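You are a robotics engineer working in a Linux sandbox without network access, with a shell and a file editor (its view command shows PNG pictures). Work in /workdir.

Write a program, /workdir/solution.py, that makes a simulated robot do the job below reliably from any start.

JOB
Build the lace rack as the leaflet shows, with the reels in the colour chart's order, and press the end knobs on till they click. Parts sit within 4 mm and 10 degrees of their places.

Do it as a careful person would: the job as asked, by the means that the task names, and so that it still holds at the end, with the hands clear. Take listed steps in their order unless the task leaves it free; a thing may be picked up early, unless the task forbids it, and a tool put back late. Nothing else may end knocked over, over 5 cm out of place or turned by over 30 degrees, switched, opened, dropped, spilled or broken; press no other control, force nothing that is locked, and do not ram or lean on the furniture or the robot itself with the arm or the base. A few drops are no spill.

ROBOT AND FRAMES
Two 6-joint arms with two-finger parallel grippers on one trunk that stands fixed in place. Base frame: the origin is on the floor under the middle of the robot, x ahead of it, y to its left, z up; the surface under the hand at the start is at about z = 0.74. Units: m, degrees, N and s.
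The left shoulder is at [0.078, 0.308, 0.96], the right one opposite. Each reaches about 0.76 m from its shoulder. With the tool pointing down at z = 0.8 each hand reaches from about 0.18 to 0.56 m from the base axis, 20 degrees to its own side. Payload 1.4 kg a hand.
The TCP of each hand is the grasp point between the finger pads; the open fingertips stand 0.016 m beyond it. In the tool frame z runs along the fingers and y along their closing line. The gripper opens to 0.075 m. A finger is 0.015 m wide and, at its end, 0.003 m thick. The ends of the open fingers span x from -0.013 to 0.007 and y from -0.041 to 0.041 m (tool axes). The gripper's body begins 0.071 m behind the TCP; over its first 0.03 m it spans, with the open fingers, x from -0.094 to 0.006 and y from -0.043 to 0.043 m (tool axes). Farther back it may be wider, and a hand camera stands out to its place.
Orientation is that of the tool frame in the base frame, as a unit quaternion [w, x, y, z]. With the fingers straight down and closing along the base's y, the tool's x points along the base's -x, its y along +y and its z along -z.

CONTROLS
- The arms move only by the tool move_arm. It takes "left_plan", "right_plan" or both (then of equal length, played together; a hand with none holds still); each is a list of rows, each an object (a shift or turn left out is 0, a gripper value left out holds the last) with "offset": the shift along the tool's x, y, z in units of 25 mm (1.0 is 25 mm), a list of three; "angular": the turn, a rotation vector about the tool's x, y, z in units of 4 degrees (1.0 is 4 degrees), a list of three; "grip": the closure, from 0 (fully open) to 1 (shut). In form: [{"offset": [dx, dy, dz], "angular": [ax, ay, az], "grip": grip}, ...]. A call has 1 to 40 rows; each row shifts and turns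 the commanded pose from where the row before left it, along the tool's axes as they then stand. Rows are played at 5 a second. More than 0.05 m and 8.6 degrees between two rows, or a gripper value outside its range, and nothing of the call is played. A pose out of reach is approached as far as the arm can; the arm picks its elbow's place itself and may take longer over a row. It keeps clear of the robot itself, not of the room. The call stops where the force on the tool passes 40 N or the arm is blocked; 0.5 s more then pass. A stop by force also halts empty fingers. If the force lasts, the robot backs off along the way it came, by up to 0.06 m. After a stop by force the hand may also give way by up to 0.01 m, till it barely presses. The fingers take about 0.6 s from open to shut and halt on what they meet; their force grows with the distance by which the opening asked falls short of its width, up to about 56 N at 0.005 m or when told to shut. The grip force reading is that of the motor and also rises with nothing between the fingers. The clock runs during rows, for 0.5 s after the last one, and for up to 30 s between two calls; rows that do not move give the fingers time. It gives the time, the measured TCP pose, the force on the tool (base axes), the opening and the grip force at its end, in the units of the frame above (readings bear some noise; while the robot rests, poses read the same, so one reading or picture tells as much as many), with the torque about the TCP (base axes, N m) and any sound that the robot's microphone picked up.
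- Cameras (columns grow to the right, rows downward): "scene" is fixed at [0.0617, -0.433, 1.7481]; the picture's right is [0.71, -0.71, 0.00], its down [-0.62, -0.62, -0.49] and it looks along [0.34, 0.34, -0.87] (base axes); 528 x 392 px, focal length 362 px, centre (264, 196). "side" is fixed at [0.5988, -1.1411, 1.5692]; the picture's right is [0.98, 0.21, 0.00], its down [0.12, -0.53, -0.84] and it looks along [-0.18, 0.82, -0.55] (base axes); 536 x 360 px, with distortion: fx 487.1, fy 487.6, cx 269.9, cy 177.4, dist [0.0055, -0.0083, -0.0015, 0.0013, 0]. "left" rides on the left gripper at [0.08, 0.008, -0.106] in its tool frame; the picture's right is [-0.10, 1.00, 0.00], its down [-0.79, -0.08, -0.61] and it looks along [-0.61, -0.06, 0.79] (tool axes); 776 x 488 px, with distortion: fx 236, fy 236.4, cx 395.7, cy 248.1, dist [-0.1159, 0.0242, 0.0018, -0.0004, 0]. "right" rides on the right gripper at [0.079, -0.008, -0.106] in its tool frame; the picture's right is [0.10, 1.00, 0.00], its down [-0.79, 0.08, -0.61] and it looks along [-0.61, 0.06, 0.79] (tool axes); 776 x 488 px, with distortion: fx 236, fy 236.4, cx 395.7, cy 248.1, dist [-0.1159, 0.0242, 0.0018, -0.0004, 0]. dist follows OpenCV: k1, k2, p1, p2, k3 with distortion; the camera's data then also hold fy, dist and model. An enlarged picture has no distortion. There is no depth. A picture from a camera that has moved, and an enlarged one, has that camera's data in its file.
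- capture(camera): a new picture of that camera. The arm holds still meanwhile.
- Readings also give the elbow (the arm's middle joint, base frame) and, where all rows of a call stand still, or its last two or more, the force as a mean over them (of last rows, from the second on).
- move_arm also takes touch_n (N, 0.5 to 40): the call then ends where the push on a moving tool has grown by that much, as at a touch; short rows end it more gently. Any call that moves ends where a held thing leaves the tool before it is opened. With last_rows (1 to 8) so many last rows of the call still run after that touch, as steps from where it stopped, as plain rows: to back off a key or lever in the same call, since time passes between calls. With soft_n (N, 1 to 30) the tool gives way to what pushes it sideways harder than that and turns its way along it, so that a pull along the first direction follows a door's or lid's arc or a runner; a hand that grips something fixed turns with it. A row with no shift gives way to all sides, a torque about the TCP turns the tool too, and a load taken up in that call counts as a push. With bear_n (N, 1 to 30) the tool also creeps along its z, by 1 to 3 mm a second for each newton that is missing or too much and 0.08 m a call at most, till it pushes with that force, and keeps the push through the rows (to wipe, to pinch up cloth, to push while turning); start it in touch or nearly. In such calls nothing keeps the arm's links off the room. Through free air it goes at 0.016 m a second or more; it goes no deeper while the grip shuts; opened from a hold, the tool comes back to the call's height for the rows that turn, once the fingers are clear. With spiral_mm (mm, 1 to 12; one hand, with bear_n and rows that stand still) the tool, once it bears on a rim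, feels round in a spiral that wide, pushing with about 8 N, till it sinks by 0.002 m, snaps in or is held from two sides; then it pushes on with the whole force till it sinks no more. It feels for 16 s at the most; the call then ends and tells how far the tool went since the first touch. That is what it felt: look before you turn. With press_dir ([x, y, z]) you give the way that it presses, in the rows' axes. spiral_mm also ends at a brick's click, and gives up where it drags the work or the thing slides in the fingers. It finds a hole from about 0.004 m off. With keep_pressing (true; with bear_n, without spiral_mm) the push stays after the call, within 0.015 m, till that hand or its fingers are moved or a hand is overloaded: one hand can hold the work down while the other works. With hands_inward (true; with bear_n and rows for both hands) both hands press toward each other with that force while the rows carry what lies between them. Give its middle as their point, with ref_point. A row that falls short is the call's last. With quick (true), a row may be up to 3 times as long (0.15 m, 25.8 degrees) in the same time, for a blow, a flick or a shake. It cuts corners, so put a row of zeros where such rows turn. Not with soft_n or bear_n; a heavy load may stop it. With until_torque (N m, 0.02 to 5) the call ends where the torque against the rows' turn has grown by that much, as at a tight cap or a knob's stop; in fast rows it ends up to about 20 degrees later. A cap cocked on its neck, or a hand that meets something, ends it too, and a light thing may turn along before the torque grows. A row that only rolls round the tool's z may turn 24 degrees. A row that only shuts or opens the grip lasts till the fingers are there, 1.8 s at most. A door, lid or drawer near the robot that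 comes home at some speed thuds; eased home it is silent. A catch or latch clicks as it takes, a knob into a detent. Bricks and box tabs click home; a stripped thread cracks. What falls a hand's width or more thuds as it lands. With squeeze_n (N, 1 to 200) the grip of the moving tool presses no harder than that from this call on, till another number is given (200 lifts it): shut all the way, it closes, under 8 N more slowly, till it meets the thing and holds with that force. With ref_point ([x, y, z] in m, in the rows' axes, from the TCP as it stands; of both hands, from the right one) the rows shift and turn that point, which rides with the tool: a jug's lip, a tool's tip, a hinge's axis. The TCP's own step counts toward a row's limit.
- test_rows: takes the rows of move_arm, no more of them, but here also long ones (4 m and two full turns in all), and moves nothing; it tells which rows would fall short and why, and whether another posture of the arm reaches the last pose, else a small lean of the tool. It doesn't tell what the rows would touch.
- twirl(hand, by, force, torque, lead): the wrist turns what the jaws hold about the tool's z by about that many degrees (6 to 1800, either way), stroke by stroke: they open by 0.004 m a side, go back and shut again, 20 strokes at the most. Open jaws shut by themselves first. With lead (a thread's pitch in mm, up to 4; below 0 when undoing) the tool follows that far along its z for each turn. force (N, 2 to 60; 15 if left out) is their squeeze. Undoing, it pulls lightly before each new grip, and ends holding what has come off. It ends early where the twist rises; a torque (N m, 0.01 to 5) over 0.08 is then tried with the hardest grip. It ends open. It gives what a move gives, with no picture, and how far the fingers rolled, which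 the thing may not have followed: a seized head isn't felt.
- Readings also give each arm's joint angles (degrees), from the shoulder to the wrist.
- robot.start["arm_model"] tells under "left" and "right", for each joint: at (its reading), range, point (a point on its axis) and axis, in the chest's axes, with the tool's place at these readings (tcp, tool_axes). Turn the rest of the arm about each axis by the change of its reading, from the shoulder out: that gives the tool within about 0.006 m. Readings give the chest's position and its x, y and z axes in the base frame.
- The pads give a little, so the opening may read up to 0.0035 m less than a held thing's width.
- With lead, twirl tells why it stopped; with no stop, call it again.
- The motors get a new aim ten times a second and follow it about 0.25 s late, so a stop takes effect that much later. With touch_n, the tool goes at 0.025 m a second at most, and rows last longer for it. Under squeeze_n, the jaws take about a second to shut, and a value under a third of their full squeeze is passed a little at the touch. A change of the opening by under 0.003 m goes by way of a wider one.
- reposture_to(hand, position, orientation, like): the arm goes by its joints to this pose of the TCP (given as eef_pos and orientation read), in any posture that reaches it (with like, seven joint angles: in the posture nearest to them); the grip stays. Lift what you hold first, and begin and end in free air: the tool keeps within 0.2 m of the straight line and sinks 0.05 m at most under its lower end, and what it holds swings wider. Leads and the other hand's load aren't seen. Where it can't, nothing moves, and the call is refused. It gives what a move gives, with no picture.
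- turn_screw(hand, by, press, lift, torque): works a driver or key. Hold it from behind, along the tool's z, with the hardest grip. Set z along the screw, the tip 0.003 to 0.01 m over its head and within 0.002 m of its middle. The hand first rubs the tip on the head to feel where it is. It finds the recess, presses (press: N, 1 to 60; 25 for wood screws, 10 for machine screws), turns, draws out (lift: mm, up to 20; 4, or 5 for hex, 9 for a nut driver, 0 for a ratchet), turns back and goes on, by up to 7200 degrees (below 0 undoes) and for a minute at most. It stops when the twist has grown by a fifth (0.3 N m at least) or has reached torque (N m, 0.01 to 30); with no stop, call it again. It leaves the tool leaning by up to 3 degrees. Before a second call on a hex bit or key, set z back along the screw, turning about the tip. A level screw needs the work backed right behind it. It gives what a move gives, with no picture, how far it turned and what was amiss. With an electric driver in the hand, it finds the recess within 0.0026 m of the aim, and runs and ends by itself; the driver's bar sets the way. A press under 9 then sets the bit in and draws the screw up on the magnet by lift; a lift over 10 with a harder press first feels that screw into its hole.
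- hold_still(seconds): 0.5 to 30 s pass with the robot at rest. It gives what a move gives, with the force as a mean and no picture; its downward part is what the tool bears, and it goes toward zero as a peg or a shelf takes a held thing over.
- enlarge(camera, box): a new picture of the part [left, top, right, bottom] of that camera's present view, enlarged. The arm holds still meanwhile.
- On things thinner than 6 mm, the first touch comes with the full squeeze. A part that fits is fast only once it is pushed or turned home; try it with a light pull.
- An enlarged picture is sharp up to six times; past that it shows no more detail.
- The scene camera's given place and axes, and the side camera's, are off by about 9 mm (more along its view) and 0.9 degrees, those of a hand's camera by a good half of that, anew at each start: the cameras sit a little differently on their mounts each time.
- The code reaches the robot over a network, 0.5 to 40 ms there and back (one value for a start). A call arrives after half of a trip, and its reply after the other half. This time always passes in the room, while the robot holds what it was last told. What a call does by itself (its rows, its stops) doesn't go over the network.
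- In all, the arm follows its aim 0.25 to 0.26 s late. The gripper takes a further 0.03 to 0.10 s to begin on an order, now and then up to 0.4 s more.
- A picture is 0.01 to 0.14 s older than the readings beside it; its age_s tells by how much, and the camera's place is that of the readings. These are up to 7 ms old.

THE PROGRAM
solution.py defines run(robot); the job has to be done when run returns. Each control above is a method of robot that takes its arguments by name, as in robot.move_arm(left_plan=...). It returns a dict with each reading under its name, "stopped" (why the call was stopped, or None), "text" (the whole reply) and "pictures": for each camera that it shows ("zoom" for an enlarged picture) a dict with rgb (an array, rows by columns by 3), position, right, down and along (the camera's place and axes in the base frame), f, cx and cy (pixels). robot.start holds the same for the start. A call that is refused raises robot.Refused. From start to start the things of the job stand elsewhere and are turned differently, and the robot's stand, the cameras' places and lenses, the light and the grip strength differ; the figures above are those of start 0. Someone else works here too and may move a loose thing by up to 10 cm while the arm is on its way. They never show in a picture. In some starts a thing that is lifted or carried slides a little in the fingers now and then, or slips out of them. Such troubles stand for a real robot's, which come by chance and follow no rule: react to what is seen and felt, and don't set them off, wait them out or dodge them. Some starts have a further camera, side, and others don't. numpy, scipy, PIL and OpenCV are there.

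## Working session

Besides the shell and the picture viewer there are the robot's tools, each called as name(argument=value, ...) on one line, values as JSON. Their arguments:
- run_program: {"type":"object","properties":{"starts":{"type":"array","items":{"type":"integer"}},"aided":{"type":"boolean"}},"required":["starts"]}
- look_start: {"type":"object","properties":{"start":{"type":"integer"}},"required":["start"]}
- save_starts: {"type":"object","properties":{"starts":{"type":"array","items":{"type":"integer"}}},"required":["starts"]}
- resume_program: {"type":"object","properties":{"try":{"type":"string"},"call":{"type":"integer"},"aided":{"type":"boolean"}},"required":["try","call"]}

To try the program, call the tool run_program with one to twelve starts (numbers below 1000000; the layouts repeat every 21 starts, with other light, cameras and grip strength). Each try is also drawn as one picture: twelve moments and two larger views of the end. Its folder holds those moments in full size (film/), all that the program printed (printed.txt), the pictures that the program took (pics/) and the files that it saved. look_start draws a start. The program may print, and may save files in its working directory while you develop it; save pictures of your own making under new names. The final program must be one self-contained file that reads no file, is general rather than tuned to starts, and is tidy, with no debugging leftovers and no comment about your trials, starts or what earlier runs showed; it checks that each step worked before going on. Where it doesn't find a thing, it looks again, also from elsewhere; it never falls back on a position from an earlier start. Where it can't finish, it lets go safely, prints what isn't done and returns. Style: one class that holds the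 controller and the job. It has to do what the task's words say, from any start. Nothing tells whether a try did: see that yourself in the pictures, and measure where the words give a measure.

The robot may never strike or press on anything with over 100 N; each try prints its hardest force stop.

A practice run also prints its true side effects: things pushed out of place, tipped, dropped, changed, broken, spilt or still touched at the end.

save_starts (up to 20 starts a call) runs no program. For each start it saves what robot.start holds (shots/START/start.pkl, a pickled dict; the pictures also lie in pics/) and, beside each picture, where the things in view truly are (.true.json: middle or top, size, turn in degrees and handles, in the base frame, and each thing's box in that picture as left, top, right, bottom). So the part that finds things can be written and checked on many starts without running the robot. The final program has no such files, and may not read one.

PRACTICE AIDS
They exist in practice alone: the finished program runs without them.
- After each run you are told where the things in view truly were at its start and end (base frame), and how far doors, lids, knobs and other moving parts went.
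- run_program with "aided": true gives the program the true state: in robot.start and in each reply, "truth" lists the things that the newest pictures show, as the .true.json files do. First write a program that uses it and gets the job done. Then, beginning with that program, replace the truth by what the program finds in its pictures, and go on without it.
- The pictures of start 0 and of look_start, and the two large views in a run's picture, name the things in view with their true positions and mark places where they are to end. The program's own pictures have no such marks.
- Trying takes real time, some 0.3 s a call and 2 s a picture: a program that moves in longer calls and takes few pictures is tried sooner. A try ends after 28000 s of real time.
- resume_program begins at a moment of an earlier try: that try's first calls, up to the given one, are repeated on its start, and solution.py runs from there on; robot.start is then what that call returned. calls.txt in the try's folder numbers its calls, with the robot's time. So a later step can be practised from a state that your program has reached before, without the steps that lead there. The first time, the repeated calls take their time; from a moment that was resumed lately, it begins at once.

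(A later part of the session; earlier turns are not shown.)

```bash
cd /workdir; sed -n 312,366p dev/src/10_geom.py; cat dev/src/30_motion.py
```

```text
def tray_shape(length, width, cradles, content, marks):
    """A board of these half sizes, with a content's solids and some of its edges in each cradle."""
    edges = [np.c_[mark[:, :3] + cradle, mark[:, 3:]] for cradle in cradles for mark in marks]
    for out, along, half, span in ((X, Y, length, width), (-X, Y, length, width), (Y, X, width, length),
                                   (-Y, X, width, length)):
        for z, other in ((6, Z), (0, -Z)):
            edges.append(straight(out * half - along * span + z * Z, out * half + along * span + z * Z, out, other,
                                  int(span / 4)))
    return shape(edges, [box((-length, length), (-width, width), (0, 6))], rim(length, width),
                 contents=[moved(each, pose(cradle)) for cradle in cradles for each in content.solids])


def knob_shape():
    edges, cylinders = turned([(-10.5, 7.5), (-6.5, 11.3), (10.5, 11.3)], 28, [0])
    return shape(edges, [drum(-8.5, 10.5, 11)], hoops((-10.5, 10.5), 11.3), cylinders, 0.1)


@lru_cache(maxsize=64)
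def finger_shape(width):
    """The fingers' outline as their own camera sees it, with the solids of the whole gripper."""
    edges, solids, skin, face = [], [box((-96, 7), (-62, 62), (-300, -59))], [], X - Z
    inner = ((16, -6, 3), (4, -16, 5), (-11, -27, 7.7), (-38, -45, 19.5), (-66, -90, 28))
    for side in (1, -1):
        def at(x, y, z):
            return x, side * (width / MM / 2 + y), z

        for a, b, count in (((6, 0.3, 16), (6, 3.07, 16), 4), ((6, 3.07, 16), (9.3, 5.9, -15.4), 14),
                            ((9.3, 5.9, -15.4), (12.6, 12.4, -40), 16), ((6, 0.3, 16), (-4.8, 0.3, 16), 5),
                            ((-4.8, 0.3, 16), (-16, 0.3, 4), 6), ((-16, 0.3, 4), (-26.5, 0.3, -12), 8),
                            ((-26.5, 0.3, -12), (-39.2, 0.3, -32), 10)):
            edges.append(straight(at(*a), at(*b), face, face, count, 0))
        for pair in zip(inner, inner[1:]):
            solids.append(solid([at(x, y, z) for z, far, thick in pair for x in (6, far) for y in (0, thick)]))
        for z in np.linspace(16, -66, 10):
            far, thick = (np.interp(-z, [-row[0] for row in inner], [row[k] for row in inner]) for k in (1, 2))
            skin += [at(x, y, z) for x in np.linspace(6, far, 4) for y in (0, thick)]
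    body = lattice(np.linspace(-94, 6, 6), np.linspace(-43, 43, 5), (-71, -101))
    camera = np.vstack([lattice((66, 94), (-20, 0, 20), (-120, -92)), lattice((25, 45), [0], [-104])])
    return shape(edges, solids, np.vstack([np.array(skin) * MM, body, camera]))


SHAPES = {'base': base_shape(), 'upright': upright_shape(), **dict.fromkeys(RODS, rod_shape()),
          **dict.fromkeys(REELS, reel_shape()), **dict.fromkeys(KNOBS, knob_shape()),
          'reel tray': tray_shape(116, 136.5, CRADLES['reel tray'], reel_shape(),
                                  [circle(x, 29, (x, 0), (0, 1), 14) for x in (-9, 9)]),
          'rod tray': tray_shape(60, 87, CRADLES['rod tray'], rod_shape(),
                                 [straight((-48, y, 0), (65, y, 0), Z, Z, 8, 0) for y in (-4, 4)]
                                 + [straight((-65, y, 0), (-49, y, 0), Z, Z, 8, 0) for y in (-10.5, 10.5)]
                                 + [circle(x, 10, (x + 57, 0), (0, 1), 30) for x in (-65, -49)])}
TABLE_AND_DECK = np.array([box((-500, 1500), (-1500, 1500), (0, TABLE / MM)), box((-200, 180), (-470, 470), (800, 905))])


def distance(points, solids):
    """How far each point lies outside the nearest solid, at the least."""
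    # ------------------------------------------------------------ moving

    def send(self, **plans):
        """Plays rows for one hand or both, and returns the reply."""
        count = max(len(rows) for rows in plans.values())
        for first in range(0, count, 40):
            reply = self.robot.move_arm(**{hand + '_plan': (rows + [{}] * count)[first:min(first + 40, count)]
                                           for hand, rows in plans.items()})
            self.heard += ' '.join(line for line in reply['text'].splitlines() if 'heard' in line)
            short = 'out of reach' in reply['text']
            for hand in SIDE if reply['stopped'] else plans:
                arm, tool = self.arms[hand], self.read_tool(reply, hand)
                self.take_joints(hand, inverse(hand, tool))
                arm.width = min(reply[hand + '_grip_width'], OPEN)
                if (reply['stopped'] or short) and hand in plans:
                    self.note('RESYNC', hand, arm.joints / DEG, (inverse(hand, arm.command) - arm.joints) / DEG)
                    off = np.abs(inverse(hand, arm.command) - arm.joints).max()
                    arm.command, arm.sense, arm.push = tool, np.zeros(6), np.zeros(6)
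                    if not reply['stopped']:
                        self.restart(hand, reply)
                        if off > 4 * DEG and count > 1:
                            raise Trouble('the %s hand falls short of its aim' % hand)
                if arm.held and arm.width < 2 * MM:
                    raise Trouble('the %s has slipped from the fingers' % arm.held)
            if reply['stopped']:
                raise Trouble('the arm stopped: %s' % reply['stopped'])
        return reply

    def restart(self, hand, reply):
        """Makes the pose that was read the commanded one, after the robot has not followed its rows."""
        try:
            reply = self.robot.reposture_to(hand=hand, position=reply[hand + '_eef_pos'],
                                            orientation=reply[hand + '_orientation'], like=reply[hand + '_joint angles'])
            self.note('  restarted', (inverse(hand, self.read_tool(reply, hand)) - self.arms[hand].joints) / DEG)
        except self.robot.Refused as refusal:
            print('the command of the %s hand is not set anew: %s' % (hand, refusal))

    def rows_along(self, hand, path, push):
        """The rows that lead the joints along a path, allowing for their friction and the load.

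        The tool's push on what it touches changes evenly to the given force, which a torque may follow.
        """
        arm = self.arms[hand]
        anchor, rows, push = arm.joints, [], np.r_[push, np.zeros(6)][:6]
        weight = SHAPES[arm.held].weight if arm.held else 0
        middle = apply(self.where(arm.held, hand), SHAPES[arm.held].middle) if arm.held else np.zeros(3)
        for i, joints in enumerate(path):
            moving = np.abs(joints - anchor) > 0.08 * DEG
            arm.sense, anchor = np.where(moving, np.sign(joints - anchor), arm.sense), np.where(moving, joints, anchor)
            tool, motion = forward(hand, joints)
            force, torque = (arm.push + (push - arm.push) * (i + 1) / len(path)).reshape(2, 3) @ tool[:3, :3]
            load = weight * tool[2, :3]
            lead = arm.lead.mean(0) + arm.sense * (arm.lead[1] - arm.lead[0]) / 2
            aim = joints + lead + motion.T @ np.r_[force + load, torque + np.cross(middle, load)] / STIFFNESS
            rows += self.rows_to(hand, forward(hand, np.clip(aim, LOWEST - 3 * DEG, HIGHEST + 3 * DEG))[0])
        arm.push = push
        return rows

    def play(self, hand, path, push=None):
        """Follows a path of the joints. With no push given it lies in free air, where the friction is learnt."""
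        arm = self.arms[hand]
        stirred = np.abs(np.array(path) - arm.joints).max(0) > 0.08 * DEG
        reply = self.send(**{hand: self.rows_along(hand, path, 0 if push is None else push)})
        if push is None:
            miss = np.clip(path[-1] - arm.joints, -1.5 * DEG, 1.5 * DEG) * stirred
            arm.lead += miss * np.where(arm.sense == [[-1], [1]], 0.7, 0.35)
            half = np.clip((arm.lead[1] - arm.lead[0]) / 2, 0.5 * LAG, 1.4 * LAG)
            arm.lead = np.clip(arm.lead.mean(0), -3 * DEG, 3 * DEG) + np.array([-half, half])
        return reply

    def rows_to(self, hand, goal):
        arm = self.arms[hand]
        step = gap(arm.command, goal)
        count = int(max(norm(step[:3]) / 0.048, norm(step[3:]) / (8.3 * DEG))) + 1
        arm.command = goal
        return [{'offset': [float(v) for v in step[:3] @ pose(turn=step[3:] * i / count)[:3, :3] / count / 0.025],
                 'angular': [float(v) for v in step[3:] / count / (4 * DEG)]} for i in range(count)]

    def line(self, hand, goal, pace=15 * MM, push=None):
        """Moves the tool straight to a pose, by about pace a row."""
        start = self.where(hand)
        step = gap(start, goal)
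        count = int(max(norm(step[:3]), 0.2 * norm(step[3:])) / pace) + 2
        path = [self.joints_for(hand, start @ nudge(step * part)) for part in eased(count)]
        return self.play(hand, np.clip(path, LOWEST - 2 * DEG, HIGHEST + 2 * DEG), push)

    def settle(self, hand, goal, point=(0, 0, 0), within=1.5 * MM):
        """Corrects until a point that rides with the tool is where the goal pose puts it."""
        point = np.asarray(point, float)
        for _ in range(4):
            if norm(apply(self.where(hand), point) - apply(goal, point)) < within:
                break
            self.play(hand, [self.joints_for(hand, goal)])

    def grip(self, hand, width):
        """Opens the fingers to a width, or shuts them with 0, and returns the width that they have then."""
        self.arms[hand].shut = not width
        self.send(**{hand: [{'grip': float(1 - min(width / OPEN, 1))}]})
        return self.arms[hand].width

    def skin(self, hand, width=None):
        """Points on the hand and on what it holds, in the tool's axes."""
        arm = self.arms[hand]
        points = finger_shape(arm.width if width is None else width).skin
        return np.vstack([points, apply(self.where(arm.held, hand), SHAPES[arm.held].skin)]) if arm.held else points

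    def travel(self, hand, goal, pace=28 * MM):
        """Goes by the joints to a pose or to joint angles, arching over whatever stands in the way."""
        arm = self.arms[hand]
        start, end = arm.joints, np.clip(goal if goal.ndim == 1 else self.joints_for(hand, goal), LOWEST, HIGHEST)
        points, solids = self.skin(hand), np.vstack([self.obstacles([arm.held]), self.hand_solids(OTHER[hand])])

        def free(joints):
            return room(hand, self.tool_at(hand, joints), points, solids)

        def way(parts, lift):
            rise = np.minimum(1, 5 * np.minimum(parts, 1 - parts))
            across = np.clip((parts - 0.08) / 0.84, 0, 1) if lift else parts
            path = start + across[:, None] * (end - start)
            path[:, 1] -= lift * DEG * np.sin(rise * np.pi / 2)
            return path

        parts = np.linspace(0, 1, 21)
        wanted = np.minimum(25 * MM, np.minimum(free(start) + 0.1 * parts, free(end) + 0.1 * (1 - parts)) - 2 * MM)
        best = -np.inf, 0
        for lift in (0, 6, 12, 18, 25, 32):
            best = max(best, (min(free(joints) - need for joints, need in zip(way(parts, lift), wanted)), -lift))
            if best[0] >= 0:
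                break
        tools = [forward(hand, joints)[0] for joints in way(parts, -best[1])]
        steps = np.array([gap(a, b) for a, b in zip(tools, tools[1:])])
        length = np.r_[0, np.cumsum(np.maximum(norm(steps[:, :3], axis=1), 0.28 * norm(steps[:, 3:], axis=1)) + 1e-6)]
        count = int(length[-1] / pace) + 3
        self.play(hand, way(np.interp(eased(count) * length[-1], length, parts), -best[1]))
        if np.abs(end - arm.joints).max() > 3 * DEG:
            self.note('ASTRAY', hand, (end - arm.joints) / DEG)
            arm.command, arm.lead = forward(hand, arm.joints)[0], np.array([-LAG, LAG])
            self.play(hand, [end])

    def park(self, hand):
        rest = np.array([25 * SIDE[hand], -8, 100, 76, 0, 25 * SIDE[hand]]) * DEG
        if np.abs(self.arms[hand].joints - rest).max() > 5 * DEG:
            self.travel(hand, rest)
```

```bash
cd /workdir; cat dev/src/40_find.py
```

```text
    # ------------------------------------------------------------ finding

    def sweep(self, hand, aside=0):
        """Pictures of the hand's side of the table. The first time, the fingers show how the camera sits."""
        arm, side, views, fingers = self.arms[hand], SIDE[hand], [], []
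        self.grip(hand, OPEN)
        window = self.window(hand, apply(self.where(hand), finger_shape(OPEN).edges[:, :3]), 25)
        for x, y, yaw, tilt in ((0.29, 0.4, 5, 10), (0.43, 0.34, 65, 5), (0.3, 0.06, -10, 10), (0.41, 0.17, -65, 5)):
            self.travel(hand, downward((x, (y + 0.1 * aside) * side, 1.01), (yaw - 25 * aside) * side, tilt))
            views.append(self.picture(hand))
            if arm.table is None:
                fingers.append(self.picture(hand, window))
        if arm.table is None:
            fingers[-1].rgb = np.max([view.rgb for view in fingers], 0)
            self.measure(fingers[-1], hand)
            points = lattice(np.arange(250, 560, 10), np.arange(-500, 600, 10), [TABLE / MM])
            seen = np.vstack([self.tints_at(view, points) for view in views])
            arm.table = np.median(seen[seen[:, 2] > np.percentile(seen[:, 2], 60)], 0)
        self.park(hand)
        return views

    def watch(self, hand, point, yaw, tilt, away):
        """Points a hand's camera at a point from this far away, leaning more if the arm is too short."""
        camera = self.arms[hand].mount[:3, 3] + away * spin(Y, -18)[:3, 2]
        tools = [downward(point, yaw, tilt + more) @ pose(-camera) for more in (0, 6, 12, 18)]
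        points, solids = self.skin(hand), np.vstack([self.obstacles([self.arms[hand].held]), self.hand_solids(OTHER[hand])])
        self.travel(hand, max(tools, key=lambda tool: min(self.ease(hand, tool, points, solids - [0, 0, 0, 10 * MM]), 1)))

    def look_round(self, place):
        """Pictures of a place on the table from three sides."""
        hand, views = 'left' if place[1] > 0 else 'right', []
        self.grip(hand, OPEN)
        for turn in (-50, 0, 50):
            yaw = np.arctan2(place[1] - 0.3 * SIDE[hand], place[0] - 0.06) / DEG + turn
            self.watch(hand, (place[0], place[1], TABLE), yaw, 5, 0.36)
            views.append(self.picture(hand))
        self.park(hand)
        return views

    def camera_of(self, view):
        return self.tool_at(view.hand, view.joints) @ self.where((view.hand, 'camera'), view.hand)

    def tints_at(self, view, points):
        pixels = np.rint(project(view, apply(inv(self.camera_of(view)), points))).astype(int)
        return tints(view.rgb[pixels[:, 1], pixels[:, 0]][pixels[:, 0] > 0])

    @contextmanager
    def back_at(self, view):
        """Takes the estimate of an arm back to the moment of a picture."""
        arm = self.arms[view.hand]
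        joints, width, arm.width = arm.joints, arm.width, view.width
        self.take_joints(view.hand, view.joints)
        yield
        self.take_joints(view.hand, joints)
        arm.width = width

    def prepare(self, view, blanked):
        """Gives a picture its colours, and blanks the fingers and these parts."""
        view.camera, view.tints = self.camera_of(view), tints(view.rgb) - self.arms[view.hand].table
        fingers = finger_shape(view.width).skin
        fingers = fingers[fingers[:, 0] < 10 * MM]
        bodies = [apply(self.where(view.hand, (view.hand, 'camera')), half) for half in
                  (fingers[fingers[:, 1] > 0], fingers[fingers[:, 1] < 0], fingers[fingers[:, 2] < -0.05])]
        bodies += [apply(inv(view.camera) @ self.where(name), SHAPES[name].edges[:, :3]) for name in blanked]
        free = np.ones(view.rgb.shape[:2], np.uint8)
        for body in bodies:
            pixels = project(view, body)
            if (pixels[:, 0] > 0).sum() > 2:
                cv2.fillConvexPoly(free, cv2.convexHull(pixels[pixels[:, 0] > 0].astype(np.int32)), 0)
        view.free = free > 0

    def try_spot(self, name, frame, first, views, keep=False):
        """How well a part's edges fit two pictures near this pose. Only with keep are the fits taken."""
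        saved = self.state.copy(), self.cover.copy(), dict(self.parent), dict(self.local), set(self.known)
        level, supports = pose(frame[:3, 3]), []
        self.put(name, None, frame, spread((7, 7, 3 if name in REELS + RODS else 0.5), (0.2, 0.2, 5)), level)
        for view in sorted(views, key=lambda view: (view is not first, norm(view.camera[:3, 3] - frame[:3, 3]))):
            with self.back_at(view):
                fit = self.match(view, name)
                if view is first:
                    self.loosen(name, spread((40, 40, 0), (0, 0, 8)), level)
                if fit and fit.count > len(SHAPES[name].edges) / 8:
                    supports.append(fit.support)
                    if fit.support > 0.45:
                        self.accept(fit)
            if len(supports) == 2:
                break
        fitted = self.where(name)
        if not keep:
            self.state, self.cover, self.parent, self.local, self.known = saved
        return np.mean((supports + [0.45, 0.45])[:2]), fitted

    def find(self, names, views, ways=1):
        """Searches pictures for parts of one kind, in so many ways of lying. Tells whether all were found."""
        name, missing, seen, ranked = names[0], list(names), [], []
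        self.known -= set(names)
        beneath = {'base', *CRADLES} if name in REELS + RODS else set()
        for view in views:
            self.prepare(view, self.known - beneath)
            for rest in rests(name)[:ways]:
                seen += [(score, on_table(spot) @ rest, view)
                         for score, spot in likely_spots(name, rest, view, 2 + 2 * len(names), self.rng) if score > 0.2]
        for score, frame, view in sorted(seen, key=lambda each: -each[0])[:12 * len(names)]:
            support, fitted = self.try_spot(name, frame, view, views)
            ranked.append((score + 2 * support, fitted, frame, view))
        for merit, fitted, frame, view in sorted(ranked, key=lambda each: -each[0]):
            self.note('  candidate', name, merit, spot_of(fitted) * [1000, 1000, 1 / DEG])
            points = apply(fitted, SHAPES[name].skin) + 4 * MM * Z
            taken = np.percentile(distance(points, self.solids(beneath)), 20) < 3 * MM
            if missing and merit > (1.85 if name in KNOBS else 1.55) and not taken:
                self.try_spot(missing.pop(0), frame, view, views, True)
        return not missing

    def colour_of(self, frame, views):
        """The colour of the lace on a reel at this pose."""
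        seen = []
        for view in views:
            eye = apply(inv(frame), self.camera_of(view)[:3, 3])
            lace = hoops((-2.5, 0, 2.5), 27.6, 36)
            points = apply(frame, lace[(unit(eye - lace) * lace * (Y + Z)).sum(1) > 0.4 * 27.6 * MM])
            points = points[points[:, 2] > frame[2, 3] + 10 * MM]
            fingers = moved(finger_shape(view.width).solids, self.tool_at(view.hand, view.joints)) - [0, 0, 0, 4 * MM]
            points = points[~hidden(points, self.camera_of(view)[:3, 3], fingers)]
            seen.append(self.tints_at(view, points) - self.arms[view.hand].table)
        seen = np.vstack(seen)
        return np.median(seen, 0) if len(seen) else np.zeros(3)

    def check_colour(self, view, reel):
        """Makes sure that the reel in a close picture has the colour that is wanted."""
        unlike = norm((self.colour_of(self.where(reel), [view]) - [TINTS[each] for each in REELS]) * [1, 1, 0.4], axis=1)
        if unlike[REELS.index(reel)] > unlike.min() + 0.1:
            self.note('WRONG COLOUR', unlike * 100)
            self.lose(reel)

    def fill_trays(self, views):
        """Tells the reels in their tray apart, and notes the rods in theirs."""
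        frames = [self.where('reel tray') @ pose(cradle) for cradle in CRADLES['reel tray']]
        near = sorted(views, key=lambda view: norm(self.camera_of(view)[:3, 3] - self.where('reel tray')[:3, 3]))
        colours = np.array([self.colour_of(frame, near[:2]) for frame in frames])
        unlike = norm((colours[:, None] - [TINTS[reel] for reel in REELS]) * [1, 1, 0.4], axis=2)
        for slot, reel in zip(*linear_sum_assignment(unlike)):
            self.put(REELS[reel], 'reel tray', pose(CRADLES['reel tray'][slot]), spread((2, 1, 1), (0.1, 1, 2)))
            self.note('  reel', REELS[reel], unlike[slot, reel], np.sort(unlike[slot])[:2] * 100)
        for rod, cradle in zip(RODS, CRADLES['rod tray']):
            self.put(rod, 'rod tray', pose(cradle), spread((2, 1.5, 1), (0.1, 0.5, 1.5)))

    def find_edge(self, views):
        """The x at which the table begins in front of the robot."""
        xs, shares = np.arange(160, 340, 5), []
        for x in xs:
            line = lattice([x], np.arange(-300, 400, 10), [TABLE / MM])
            seen = np.vstack([self.tints_at(view, line) - self.arms[view.hand].table for view in views])
            shares.append(np.mean((norm(seen[:, :2], axis=1) < 0.05) & (np.abs(seen[:, 2]) < 0.35)))
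        return xs[np.argmax(np.array(shares) >= 0.85 * max(shares))] * MM

    def survey(self):
        """Finds the large parts and the trays, and those knobs that can be seen."""
        for hand in SIDE:
            self.park(hand)
        views = {hand: self.sweep(hand) for hand in SIDE}
        if not self.find(['base'], views['left'][2:]):
            self.search('base')
        for view in views['right'][::-1] + views['left'][:2]:
            with self.back_at(view):
                self.measure(view, 'base', 0.6)
        self.edge = self.find_edge(views['left'] + views['right'])
        self.note('edge', self.edge)
        for name, hand in (('upright', 'left'), ('reel tray', 'right'), ('rod tray', 'left')):
            if not self.find([name], views[hand]):
                views[hand] = self.search(name)
        self.fill_trays(views['left'] + views['right'])
        self.find(KNOBS, views['left'] + views['right'][2:])

    def search(self, name):
        """Seeks a part round its last place, then over the whole table. Returns the pictures that show it."""
        self.clear_hands()
        if name in self.parent:
            views = self.look_round(self.where(name)[:3, 3])
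            tray = self.parent[name]
            if tray in CRADLES and self.follow_tray(tray, views):
                self.known.add(name)
                return views
            if self.find([name], views, 2):
                return views
        for aside in (0, 1):
            for hand in sorted(SIDE, reverse='reel' in name or name in REELS):
                views = self.sweep(hand, aside)
                if self.find([name], views, 2):
                    return views
        raise Trouble('the %s is nowhere to be seen' % name)

    def follow_tray(self, tray, views):
        """Finds a tray again, and tells whether it has been moved with what lies in it."""
        before, known = self.where(tray), set(self.known)
        self.known -= {name for name in known if self.parent[name] == tray}
        found = self.find([tray], views)
        self.known = known
        if found and tray == 'reel tray' and self.where(tray)[:3, 0] @ before[:3, 0] < 0:
            self.put(tray, None, self.where(tray) @ spin(Z, 180), spread((4, 4, 0.5), (0.2, 0.2, 2)))
        return found and norm(gap(before, self.where(tray)) * [1, 1, 1, 0, 0, 0.1]) > 12 * MM

    def check_ends(self, view, rod):
        """Makes sure, from a close picture, that a rod's head is at the end where it is thought to be."""
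        view.camera, frame = self.camera_of(view), self.where(rod)
        (one, _), (other, fitted) = (self.try_spot(rod, frame @ spin(Z, turn), view, [view]) for turn in (0, 180))
        self.note('  ends', one, other)
        if other > one:
            self.put(rod, None, fitted, spread(3, (0.1, 1, 2)))
            raise Trouble('the %s lies the other way round' % rod)
```

```bash
cd /workdir; sed -n 1,290p dev/src/50_job.py
```

```text
    # ------------------------------------------------------------ taking and letting go

    def note(self, *words):
        pass

    def ease(self, hand, tool, points, solids):
        """How comfortable a tool pose is: below 0 it is out of reach or hits something."""
        reach = leeway(self.joints_for(hand, tool)) / 15
        free = room(hand, tool, points, solids) / (8 * MM) if reach > 0 else reach
        return min(reach, free, 1) * (1.2 + 0.15 * min(abs(reach), 2) - 0.4 * tool[2, 2])

    def best_turn(self, hand, name, frames, hold, width, touching=()):
        """The turn of a part in itself with which a hold is easiest at all these poses, and its ease."""
        points, solids = finger_shape(width).skin, self.obstacles([name, *touching])
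        eases = [min(self.ease(hand, frame @ turn @ hold, points, solids) for frame in frames) for turn in turns(name)]
        return turns(name)[int(np.argmax(eases))], max(eases)

    def best_hold(self, hand, name, options, frame=None):
        """The ease, tool pose and width of the first hold that is easy on a part, or else of the easiest."""
        frame, found = self.where(name) if frame is None else frame, []
        for hold, width in options:
            turn, ease = self.best_turn(hand, name, [frame, pose(65 * MM * Z) @ frame], hold, min(width + 20, 75) * MM)
            found.append((ease, turn @ hold, width * MM))
            if ease > 0.9:
                break
        return max(found, key=lambda each: each[0])

    def take(self, hand, name, grasp, width):
        """Comes down on a part, looking twice, and shuts the fingers on it."""
        self.grip(hand, width + 20 * MM)
        self.travel(hand, pose(65 * MM * Z) @ self.where(name) @ grasp)
        view = self.close_up(hand, [name])
        if name in RODS:
            self.check_ends(view, name)
        if not self.measure(view, name):
            self.lose(name)
        if name in REELS:
            self.check_colour(view, name)
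        self.line(hand, pose(25 * MM * Z) @ self.where(name) @ grasp)
        if not self.look(hand, [name]):
            self.lose(name)
        self.line(hand, self.where(name) @ grasp, 8 * MM)
        self.settle(hand, self.where(name) @ grasp, within=2 * MM)
        self.note('at grasp', name, gap(self.where(name) @ grasp, self.where(hand)))
        if abs(self.grip(hand, 0) - width + MM) > 4.5 * MM:
            self.note('BAD WIDTH', self.arms[hand].width)
            self.lose(name)

    def pick(self, hand, name, options=None):
        """Takes a part and lifts it."""
        arm = self.arms[hand]
        if name not in self.known:
            self.search(name)
        ease, grasp, width = self.best_hold(hand, name, options or holds(name))
        self.note('PICK', name, hand, ease)
        if ease < -0.5:
            raise Trouble('the %s hand cannot get at the %s' % (hand, name))
        self.take(hand, name, grasp, width)
        arm.held, arm.origin = name, self.where(name)
        self.attach(name, hand, inv(grasp), np.array([1, 0, 1, 0, 1, 0]))
        self.loosen(name, spread((1, 0.5, 1), (1.5, 2.5, 1.5)), self.where(hand))
        self.line(hand, pose(45 * MM * Z) @ self.where(hand), 10 * MM)
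        self.check_hold(hand)

    def tool_for(self, hand, parent, local):
        """The tool pose that puts the held part at a pose in a parent's axes."""
        return self.where(parent) @ local @ self.where(hand, self.arms[hand].held)

    def turn_for(self, hand, parent, places, touching=()):
        """The turn of the held part in itself that is easiest for the arm at these places, and its ease."""
        arm = self.arms[hand]
        frames = [self.where(parent) @ place for place in places]
        return self.best_turn(hand, arm.held, frames, self.where(hand, arm.held), arm.width, touching)

    def let_go(self, hand, parent, doubt, more=20 * MM):
        """Opens the fingers by so much, and leaves the held part to a parent."""
        arm = self.arms[hand]
        name, arm.held, arm.way_out = arm.held, None, None
        self.attach(name, parent)
        self.loosen(name, doubt)
        self.grip(hand, arm.width + more)

    def withdraw(self, hand, far=45 * MM):
        """Draws an empty hand back along its fingers."""
        if hand == 'left':
            self.steadied = None
        if self.arms[hand].shut:
            self.grip(hand, self.arms[hand].width + 20 * MM)
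        self.line(hand, self.where(hand) @ pose(-far * Z))

    def set_down(self, hand, frame):
        """Puts what a hand holds down at this pose."""
        name = self.arms[hand].held
        above = pose(45 * MM * Z) @ frame
        turn = self.turn_for(hand, None, [frame, above])[0]
        self.travel(hand, self.tool_for(hand, None, above @ turn))
        self.look(hand, ['base', name])
        self.lead_to(hand, None, pose(-2 * MM * Z) @ frame @ turn, push=0)
        self.let_go(hand, None, spread(1, 1))
        self.put(name, None, frame, spread((3, 3, 0.5), (0.2, 0.2, 2)), pose(frame[:3, 3]))
        self.line(hand, pose(50 * MM * Z) @ self.where(hand))
        if not self.look(hand, [name]):
            self.lose(name)

    def clear_hands(self):
        """Takes both hands out of the work, puts back what they hold, and parks them."""
        for hand in ('right', 'left'):
            arm = self.arms[hand]
            try:
                if arm.held and arm.width < 2 * MM:
                    self.known.discard(arm.held)
                    self.let_go(hand, None, spread(0, 0))
                if arm.held:
                    if arm.way_out is not None:
                        self.line(hand, arm.way_out, 8 * MM, 0)
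                    self.set_down(hand, arm.origin)
                elif self.where(hand)[2, 3] < TABLE + 0.19:
                    self.withdraw(hand)
            except Trouble as trouble:
                print('while clearing the %s hand: %s' % (hand, trouble))
            if not arm.held:
                self.park(hand)

    def confirm(self, name, names):
        """Looks at a part on the rack, from other sides if need be. Where it does not show, it counts as lost."""
        for side in (None, (30, 15), (70, 25), (-5, 25)):
            if side:
                self.note('  UNSEEN', name)
                self.watch('right', self.where(name)[:3, 3], *side, 0.26)
            if name in self.look('right', names):
                return
        self.lose(name)

    def miss(self, name, parent, local, point=(0, 0, 0)):
        """How far a point of a part is from where the pose local would put it, in the parent's axes."""
        return apply(self.where(name, parent), np.array(point)) - apply(local, np.array(point))

    def lead_to(self, hand, parent, local, pace=8 * MM, push=None):
        """Moves the held part straight to a pose in a parent's axes."""
        tool = self.tool_for(hand, parent, local)
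        if leeway(self.joints_for(hand, tool)) < -4:
            raise Trouble('the %s hand cannot bring the %s to its place' % (hand, self.arms[hand].held))
        self.line(hand, tool, pace, push)

    def bring(self, hand, parent, local):
        """Carries the held part to a pose before its place, which is also its way out of there."""
        self.travel(hand, self.tool_for(hand, parent, local))
        self.arms[hand].way_out = self.where(hand)

    def line_up(self, hand, parent, local, point, across, within):
        """Corrects until the held part's leading point is in line."""
        for _ in range(4):
            self.lead_to(hand, parent, local)
            miss = self.miss(self.arms[hand].held, parent, local, point)
            self.note('  line up', miss / MM)
            if norm(miss * across) < within:
                break

    # ------------------------------------------------------------ making room

    def move_knob(self, name, wish, way=None):
        """Stands a knob near a wished place: clear of the base's way, or else where it can be taken for pressing."""
        hand = max(SIDE, key=lambda hand: self.best_hold(hand, name, holds(name))[0])
        self.park(OTHER[hand])
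        self.pick(hand, name)
        places = lattice(np.arange(max(self.edge / MM + 25, 260), 540, 15), np.arange(-300, 560, 15), [TABLE / MM])
        places = places[distance(places + 3 * MM * Z, self.solids([name])) > 30 * MM]
        if way is not None:
            places = places[[room_round_base(way, place[None]).min() > 40 * MM for place in places]]
        best = 0, None
        for place in places[np.argsort(norm(places[:, :2] - wish, axis=1))[:60]]:
            frame = pose(place) @ rests(name)[0]
            ease = self.turn_for(hand, None, [frame, pose(45 * MM * Z) @ frame])[1]
            if way is None and ease > best[0]:
                ease = min(ease, self.best_hold('right', name, PRESSING_HOLDS, frame)[0])
            best = max(best, (ease, frame), key=lambda each: each[0])
            if ease > 0.9:
                break
        if best[1] is None:
            raise Trouble('there is no room for the %s' % name)
        self.note('knob to', best[1][:2, 3] / MM, best[0])
        self.set_down(hand, best[1])
        self.park(hand)

    def drag_base(self, way):
        """Slides the base along a way as far as one grip on its wall allows, bearing a part of its weight."""
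        def span(option):
            free = np.array([leeway(self.joints_for(option[0], on_table(spot) @ option[1])) for spot in way] + [0])
            count = int(np.argmax(free < 8))
            return count + free[:count].min(initial=20) / 21

        def left_to(spot):
            move = spot - spot_of(self.where('base'))
            return np.r_[move[:2], ((move[2] + np.pi) % (2 * np.pi) - np.pi) * radius]

        hand, hold, width = max(((hand, *hold) for hold in holds('base') for hand in SIDE), key=span)
        count, radius, drag = int(span((hand, hold))), 0.11, 6
        if count < 2:
            raise Trouble('the base is out of reach')
        self.note('DRAG', hand, count, len(way))
        self.park(OTHER[hand])
        self.take(hand, 'base', hold, width * MM)
        self.attach('base', hand, inv(hold), np.array([1, 0, 1, 0, 1, 0]))
        try:
            for spot in [*way[2:count - 1:2], way[count - 1], way[count - 1]]:
                move = left_to(spot)
                if norm(move) < 6 * MM:
                    continue
                force = drag * unit(move) * [1, 1, 0] + 13 * Z
                lever = apply(self.where('base'), -10 * MM * X) - self.where(hand)[:3, 3]
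                push = np.r_[force, np.cross(lever, force) + drag * unit(move)[2] * radius * Z]
                reply = self.line(hand, on_table(spot) @ self.where(hand, 'base'), 6 * MM, push)
                drag = np.clip(drag + 120 * left_to(spot) @ unit(move), 1, 15)
                self.note('  dragged', move / MM, left_to(spot) / MM, float(drag), gap(on_table(spot_of(self.where('base'))), self.where('base')), reply[hand + '_force'], self.arms[hand].width, self.arms[hand].joints / DEG)
                if self.arms[hand].width > (width + 4) * MM or self.where('base')[2, 3] > TABLE + 11 * MM:
                    break
            self.line(hand, on_table(spot_of(self.where('base'))) @ self.where(hand, 'base'), 3 * MM, 0)
            self.note('  eased', self.arms[hand].joints / DEG, (inverse(hand, self.arms[hand].command) - self.arms[hand].joints) / DEG)
        finally:
            self.put('base', None, on_table(spot_of(self.where('base'))), spread((8, 8, 0.5), (0.2, 0.2, 4)))
        self.withdraw(hand, 90 * MM)
        self.check_base(hand)

    def check_base(self, hand):
        self.watch(hand, self.where('base')[:3, 3], -30 * SIDE[hand], 15, 0.36)
        if not self.look(hand, ['base']):
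            self.lose('base')
        self.true('base')

    # ------------------------------------------------------------ the steps

    def place_base(self):
        """Brings the base to where both hands can work on it."""
        for _ in range(12):
            if 'base' not in self.known:
                self.search('base')
            way = plan_slide(spot_of(self.where('base')), self.outline(['upright', *CRADLES, *RODS, *REELS]),
                             self.outline(KNOBS), self.edge)
            self.note('WAY', len(way), way[0] * [1000, 1000, 1 / DEG], way[-1] * [1000, 1000, 1 / DEG])
            if len(way) == 1:
                return
            blocking = [knob for knob in KNOBS if room_round_base(way, self.outline([knob])).min() < 12 * MM]
            if blocking:
                self.move_knob(blocking[0], self.where(blocking[0])[:2, 3], way)
            else:
                self.drag_base(way)
        raise Trouble('the base does not get to its place')

    def seat_upright(self):
        """Sets the low end's corner into the slot, draws it against the slot's end and lowers the rest."""
        def at(along, height, lean):
            return pose((SLOT, along * MM, WALL + height * MM)) @ spin(X, lean)

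        home, both = pose((SLOT, 0, PLATE)), ['base', 'upright']
        self.place_base()
        self.park('right')
        self.pick('left', 'upright')
        self.watch('right', apply(self.where('base'), home[:3, 3] + 20 * MM * Z), 70, 45, 0.36)
        if not self.look('right', ['base']):
            self.lose('base')
        self.bring('left', 'base', at(5, 30, 3))
        for _ in range(4):
            self.check_hold('left')
            for height in (16, 9.5):
                for hand in ('right', 'left'):
                    self.look(hand, both)
                self.line_up('left', 'base', at(5, height, 3), -0.1125 * Y, X, 0.8 * MM if height < 10 else 4 * MM)
            for step in (at(5, -2, 3), at(-6, -2, 3), at(-6, -9, -0.5), at(-2, -24, 0)):
                self.lead_to('left', 'base', step, 5 * MM, 0)
            self.loosen('upright', spread(2, 3), self.where('left'))
            if self.look('right', both) == both and self.miss('upright', 'base', home)[2] < 5 * MM:
                break
            self.note('MISSED SLOT', gap(home, self.where('upright', 'base')))
            self.lead_to('left', 'base', at(5, 22, 3))
        else:
            raise Trouble('the upright does not go into the slot')
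        self.lead_to('left', 'base', home, push=-15 * Z)
        self.line('left', self.where('left'), push=0)
        self.let_go('left', 'base', spread(1, 1))
        self.put('upright', 'base', home, spread(0.4, 0.3))
        self.line('left', pose(80 * MM * Z) @ self.where('left'))
        self.confirm('upright', both)
        self.true('upright')

    def rock_upright(self):
        """Notes that the upright may lean otherwise in its slot than before."""
        self.loosen('upright', spread((0.3, 0.2, 0.1), (0.1, 1, 0.1)))

    def hang_rod(self, level, depth, sag=0):
```

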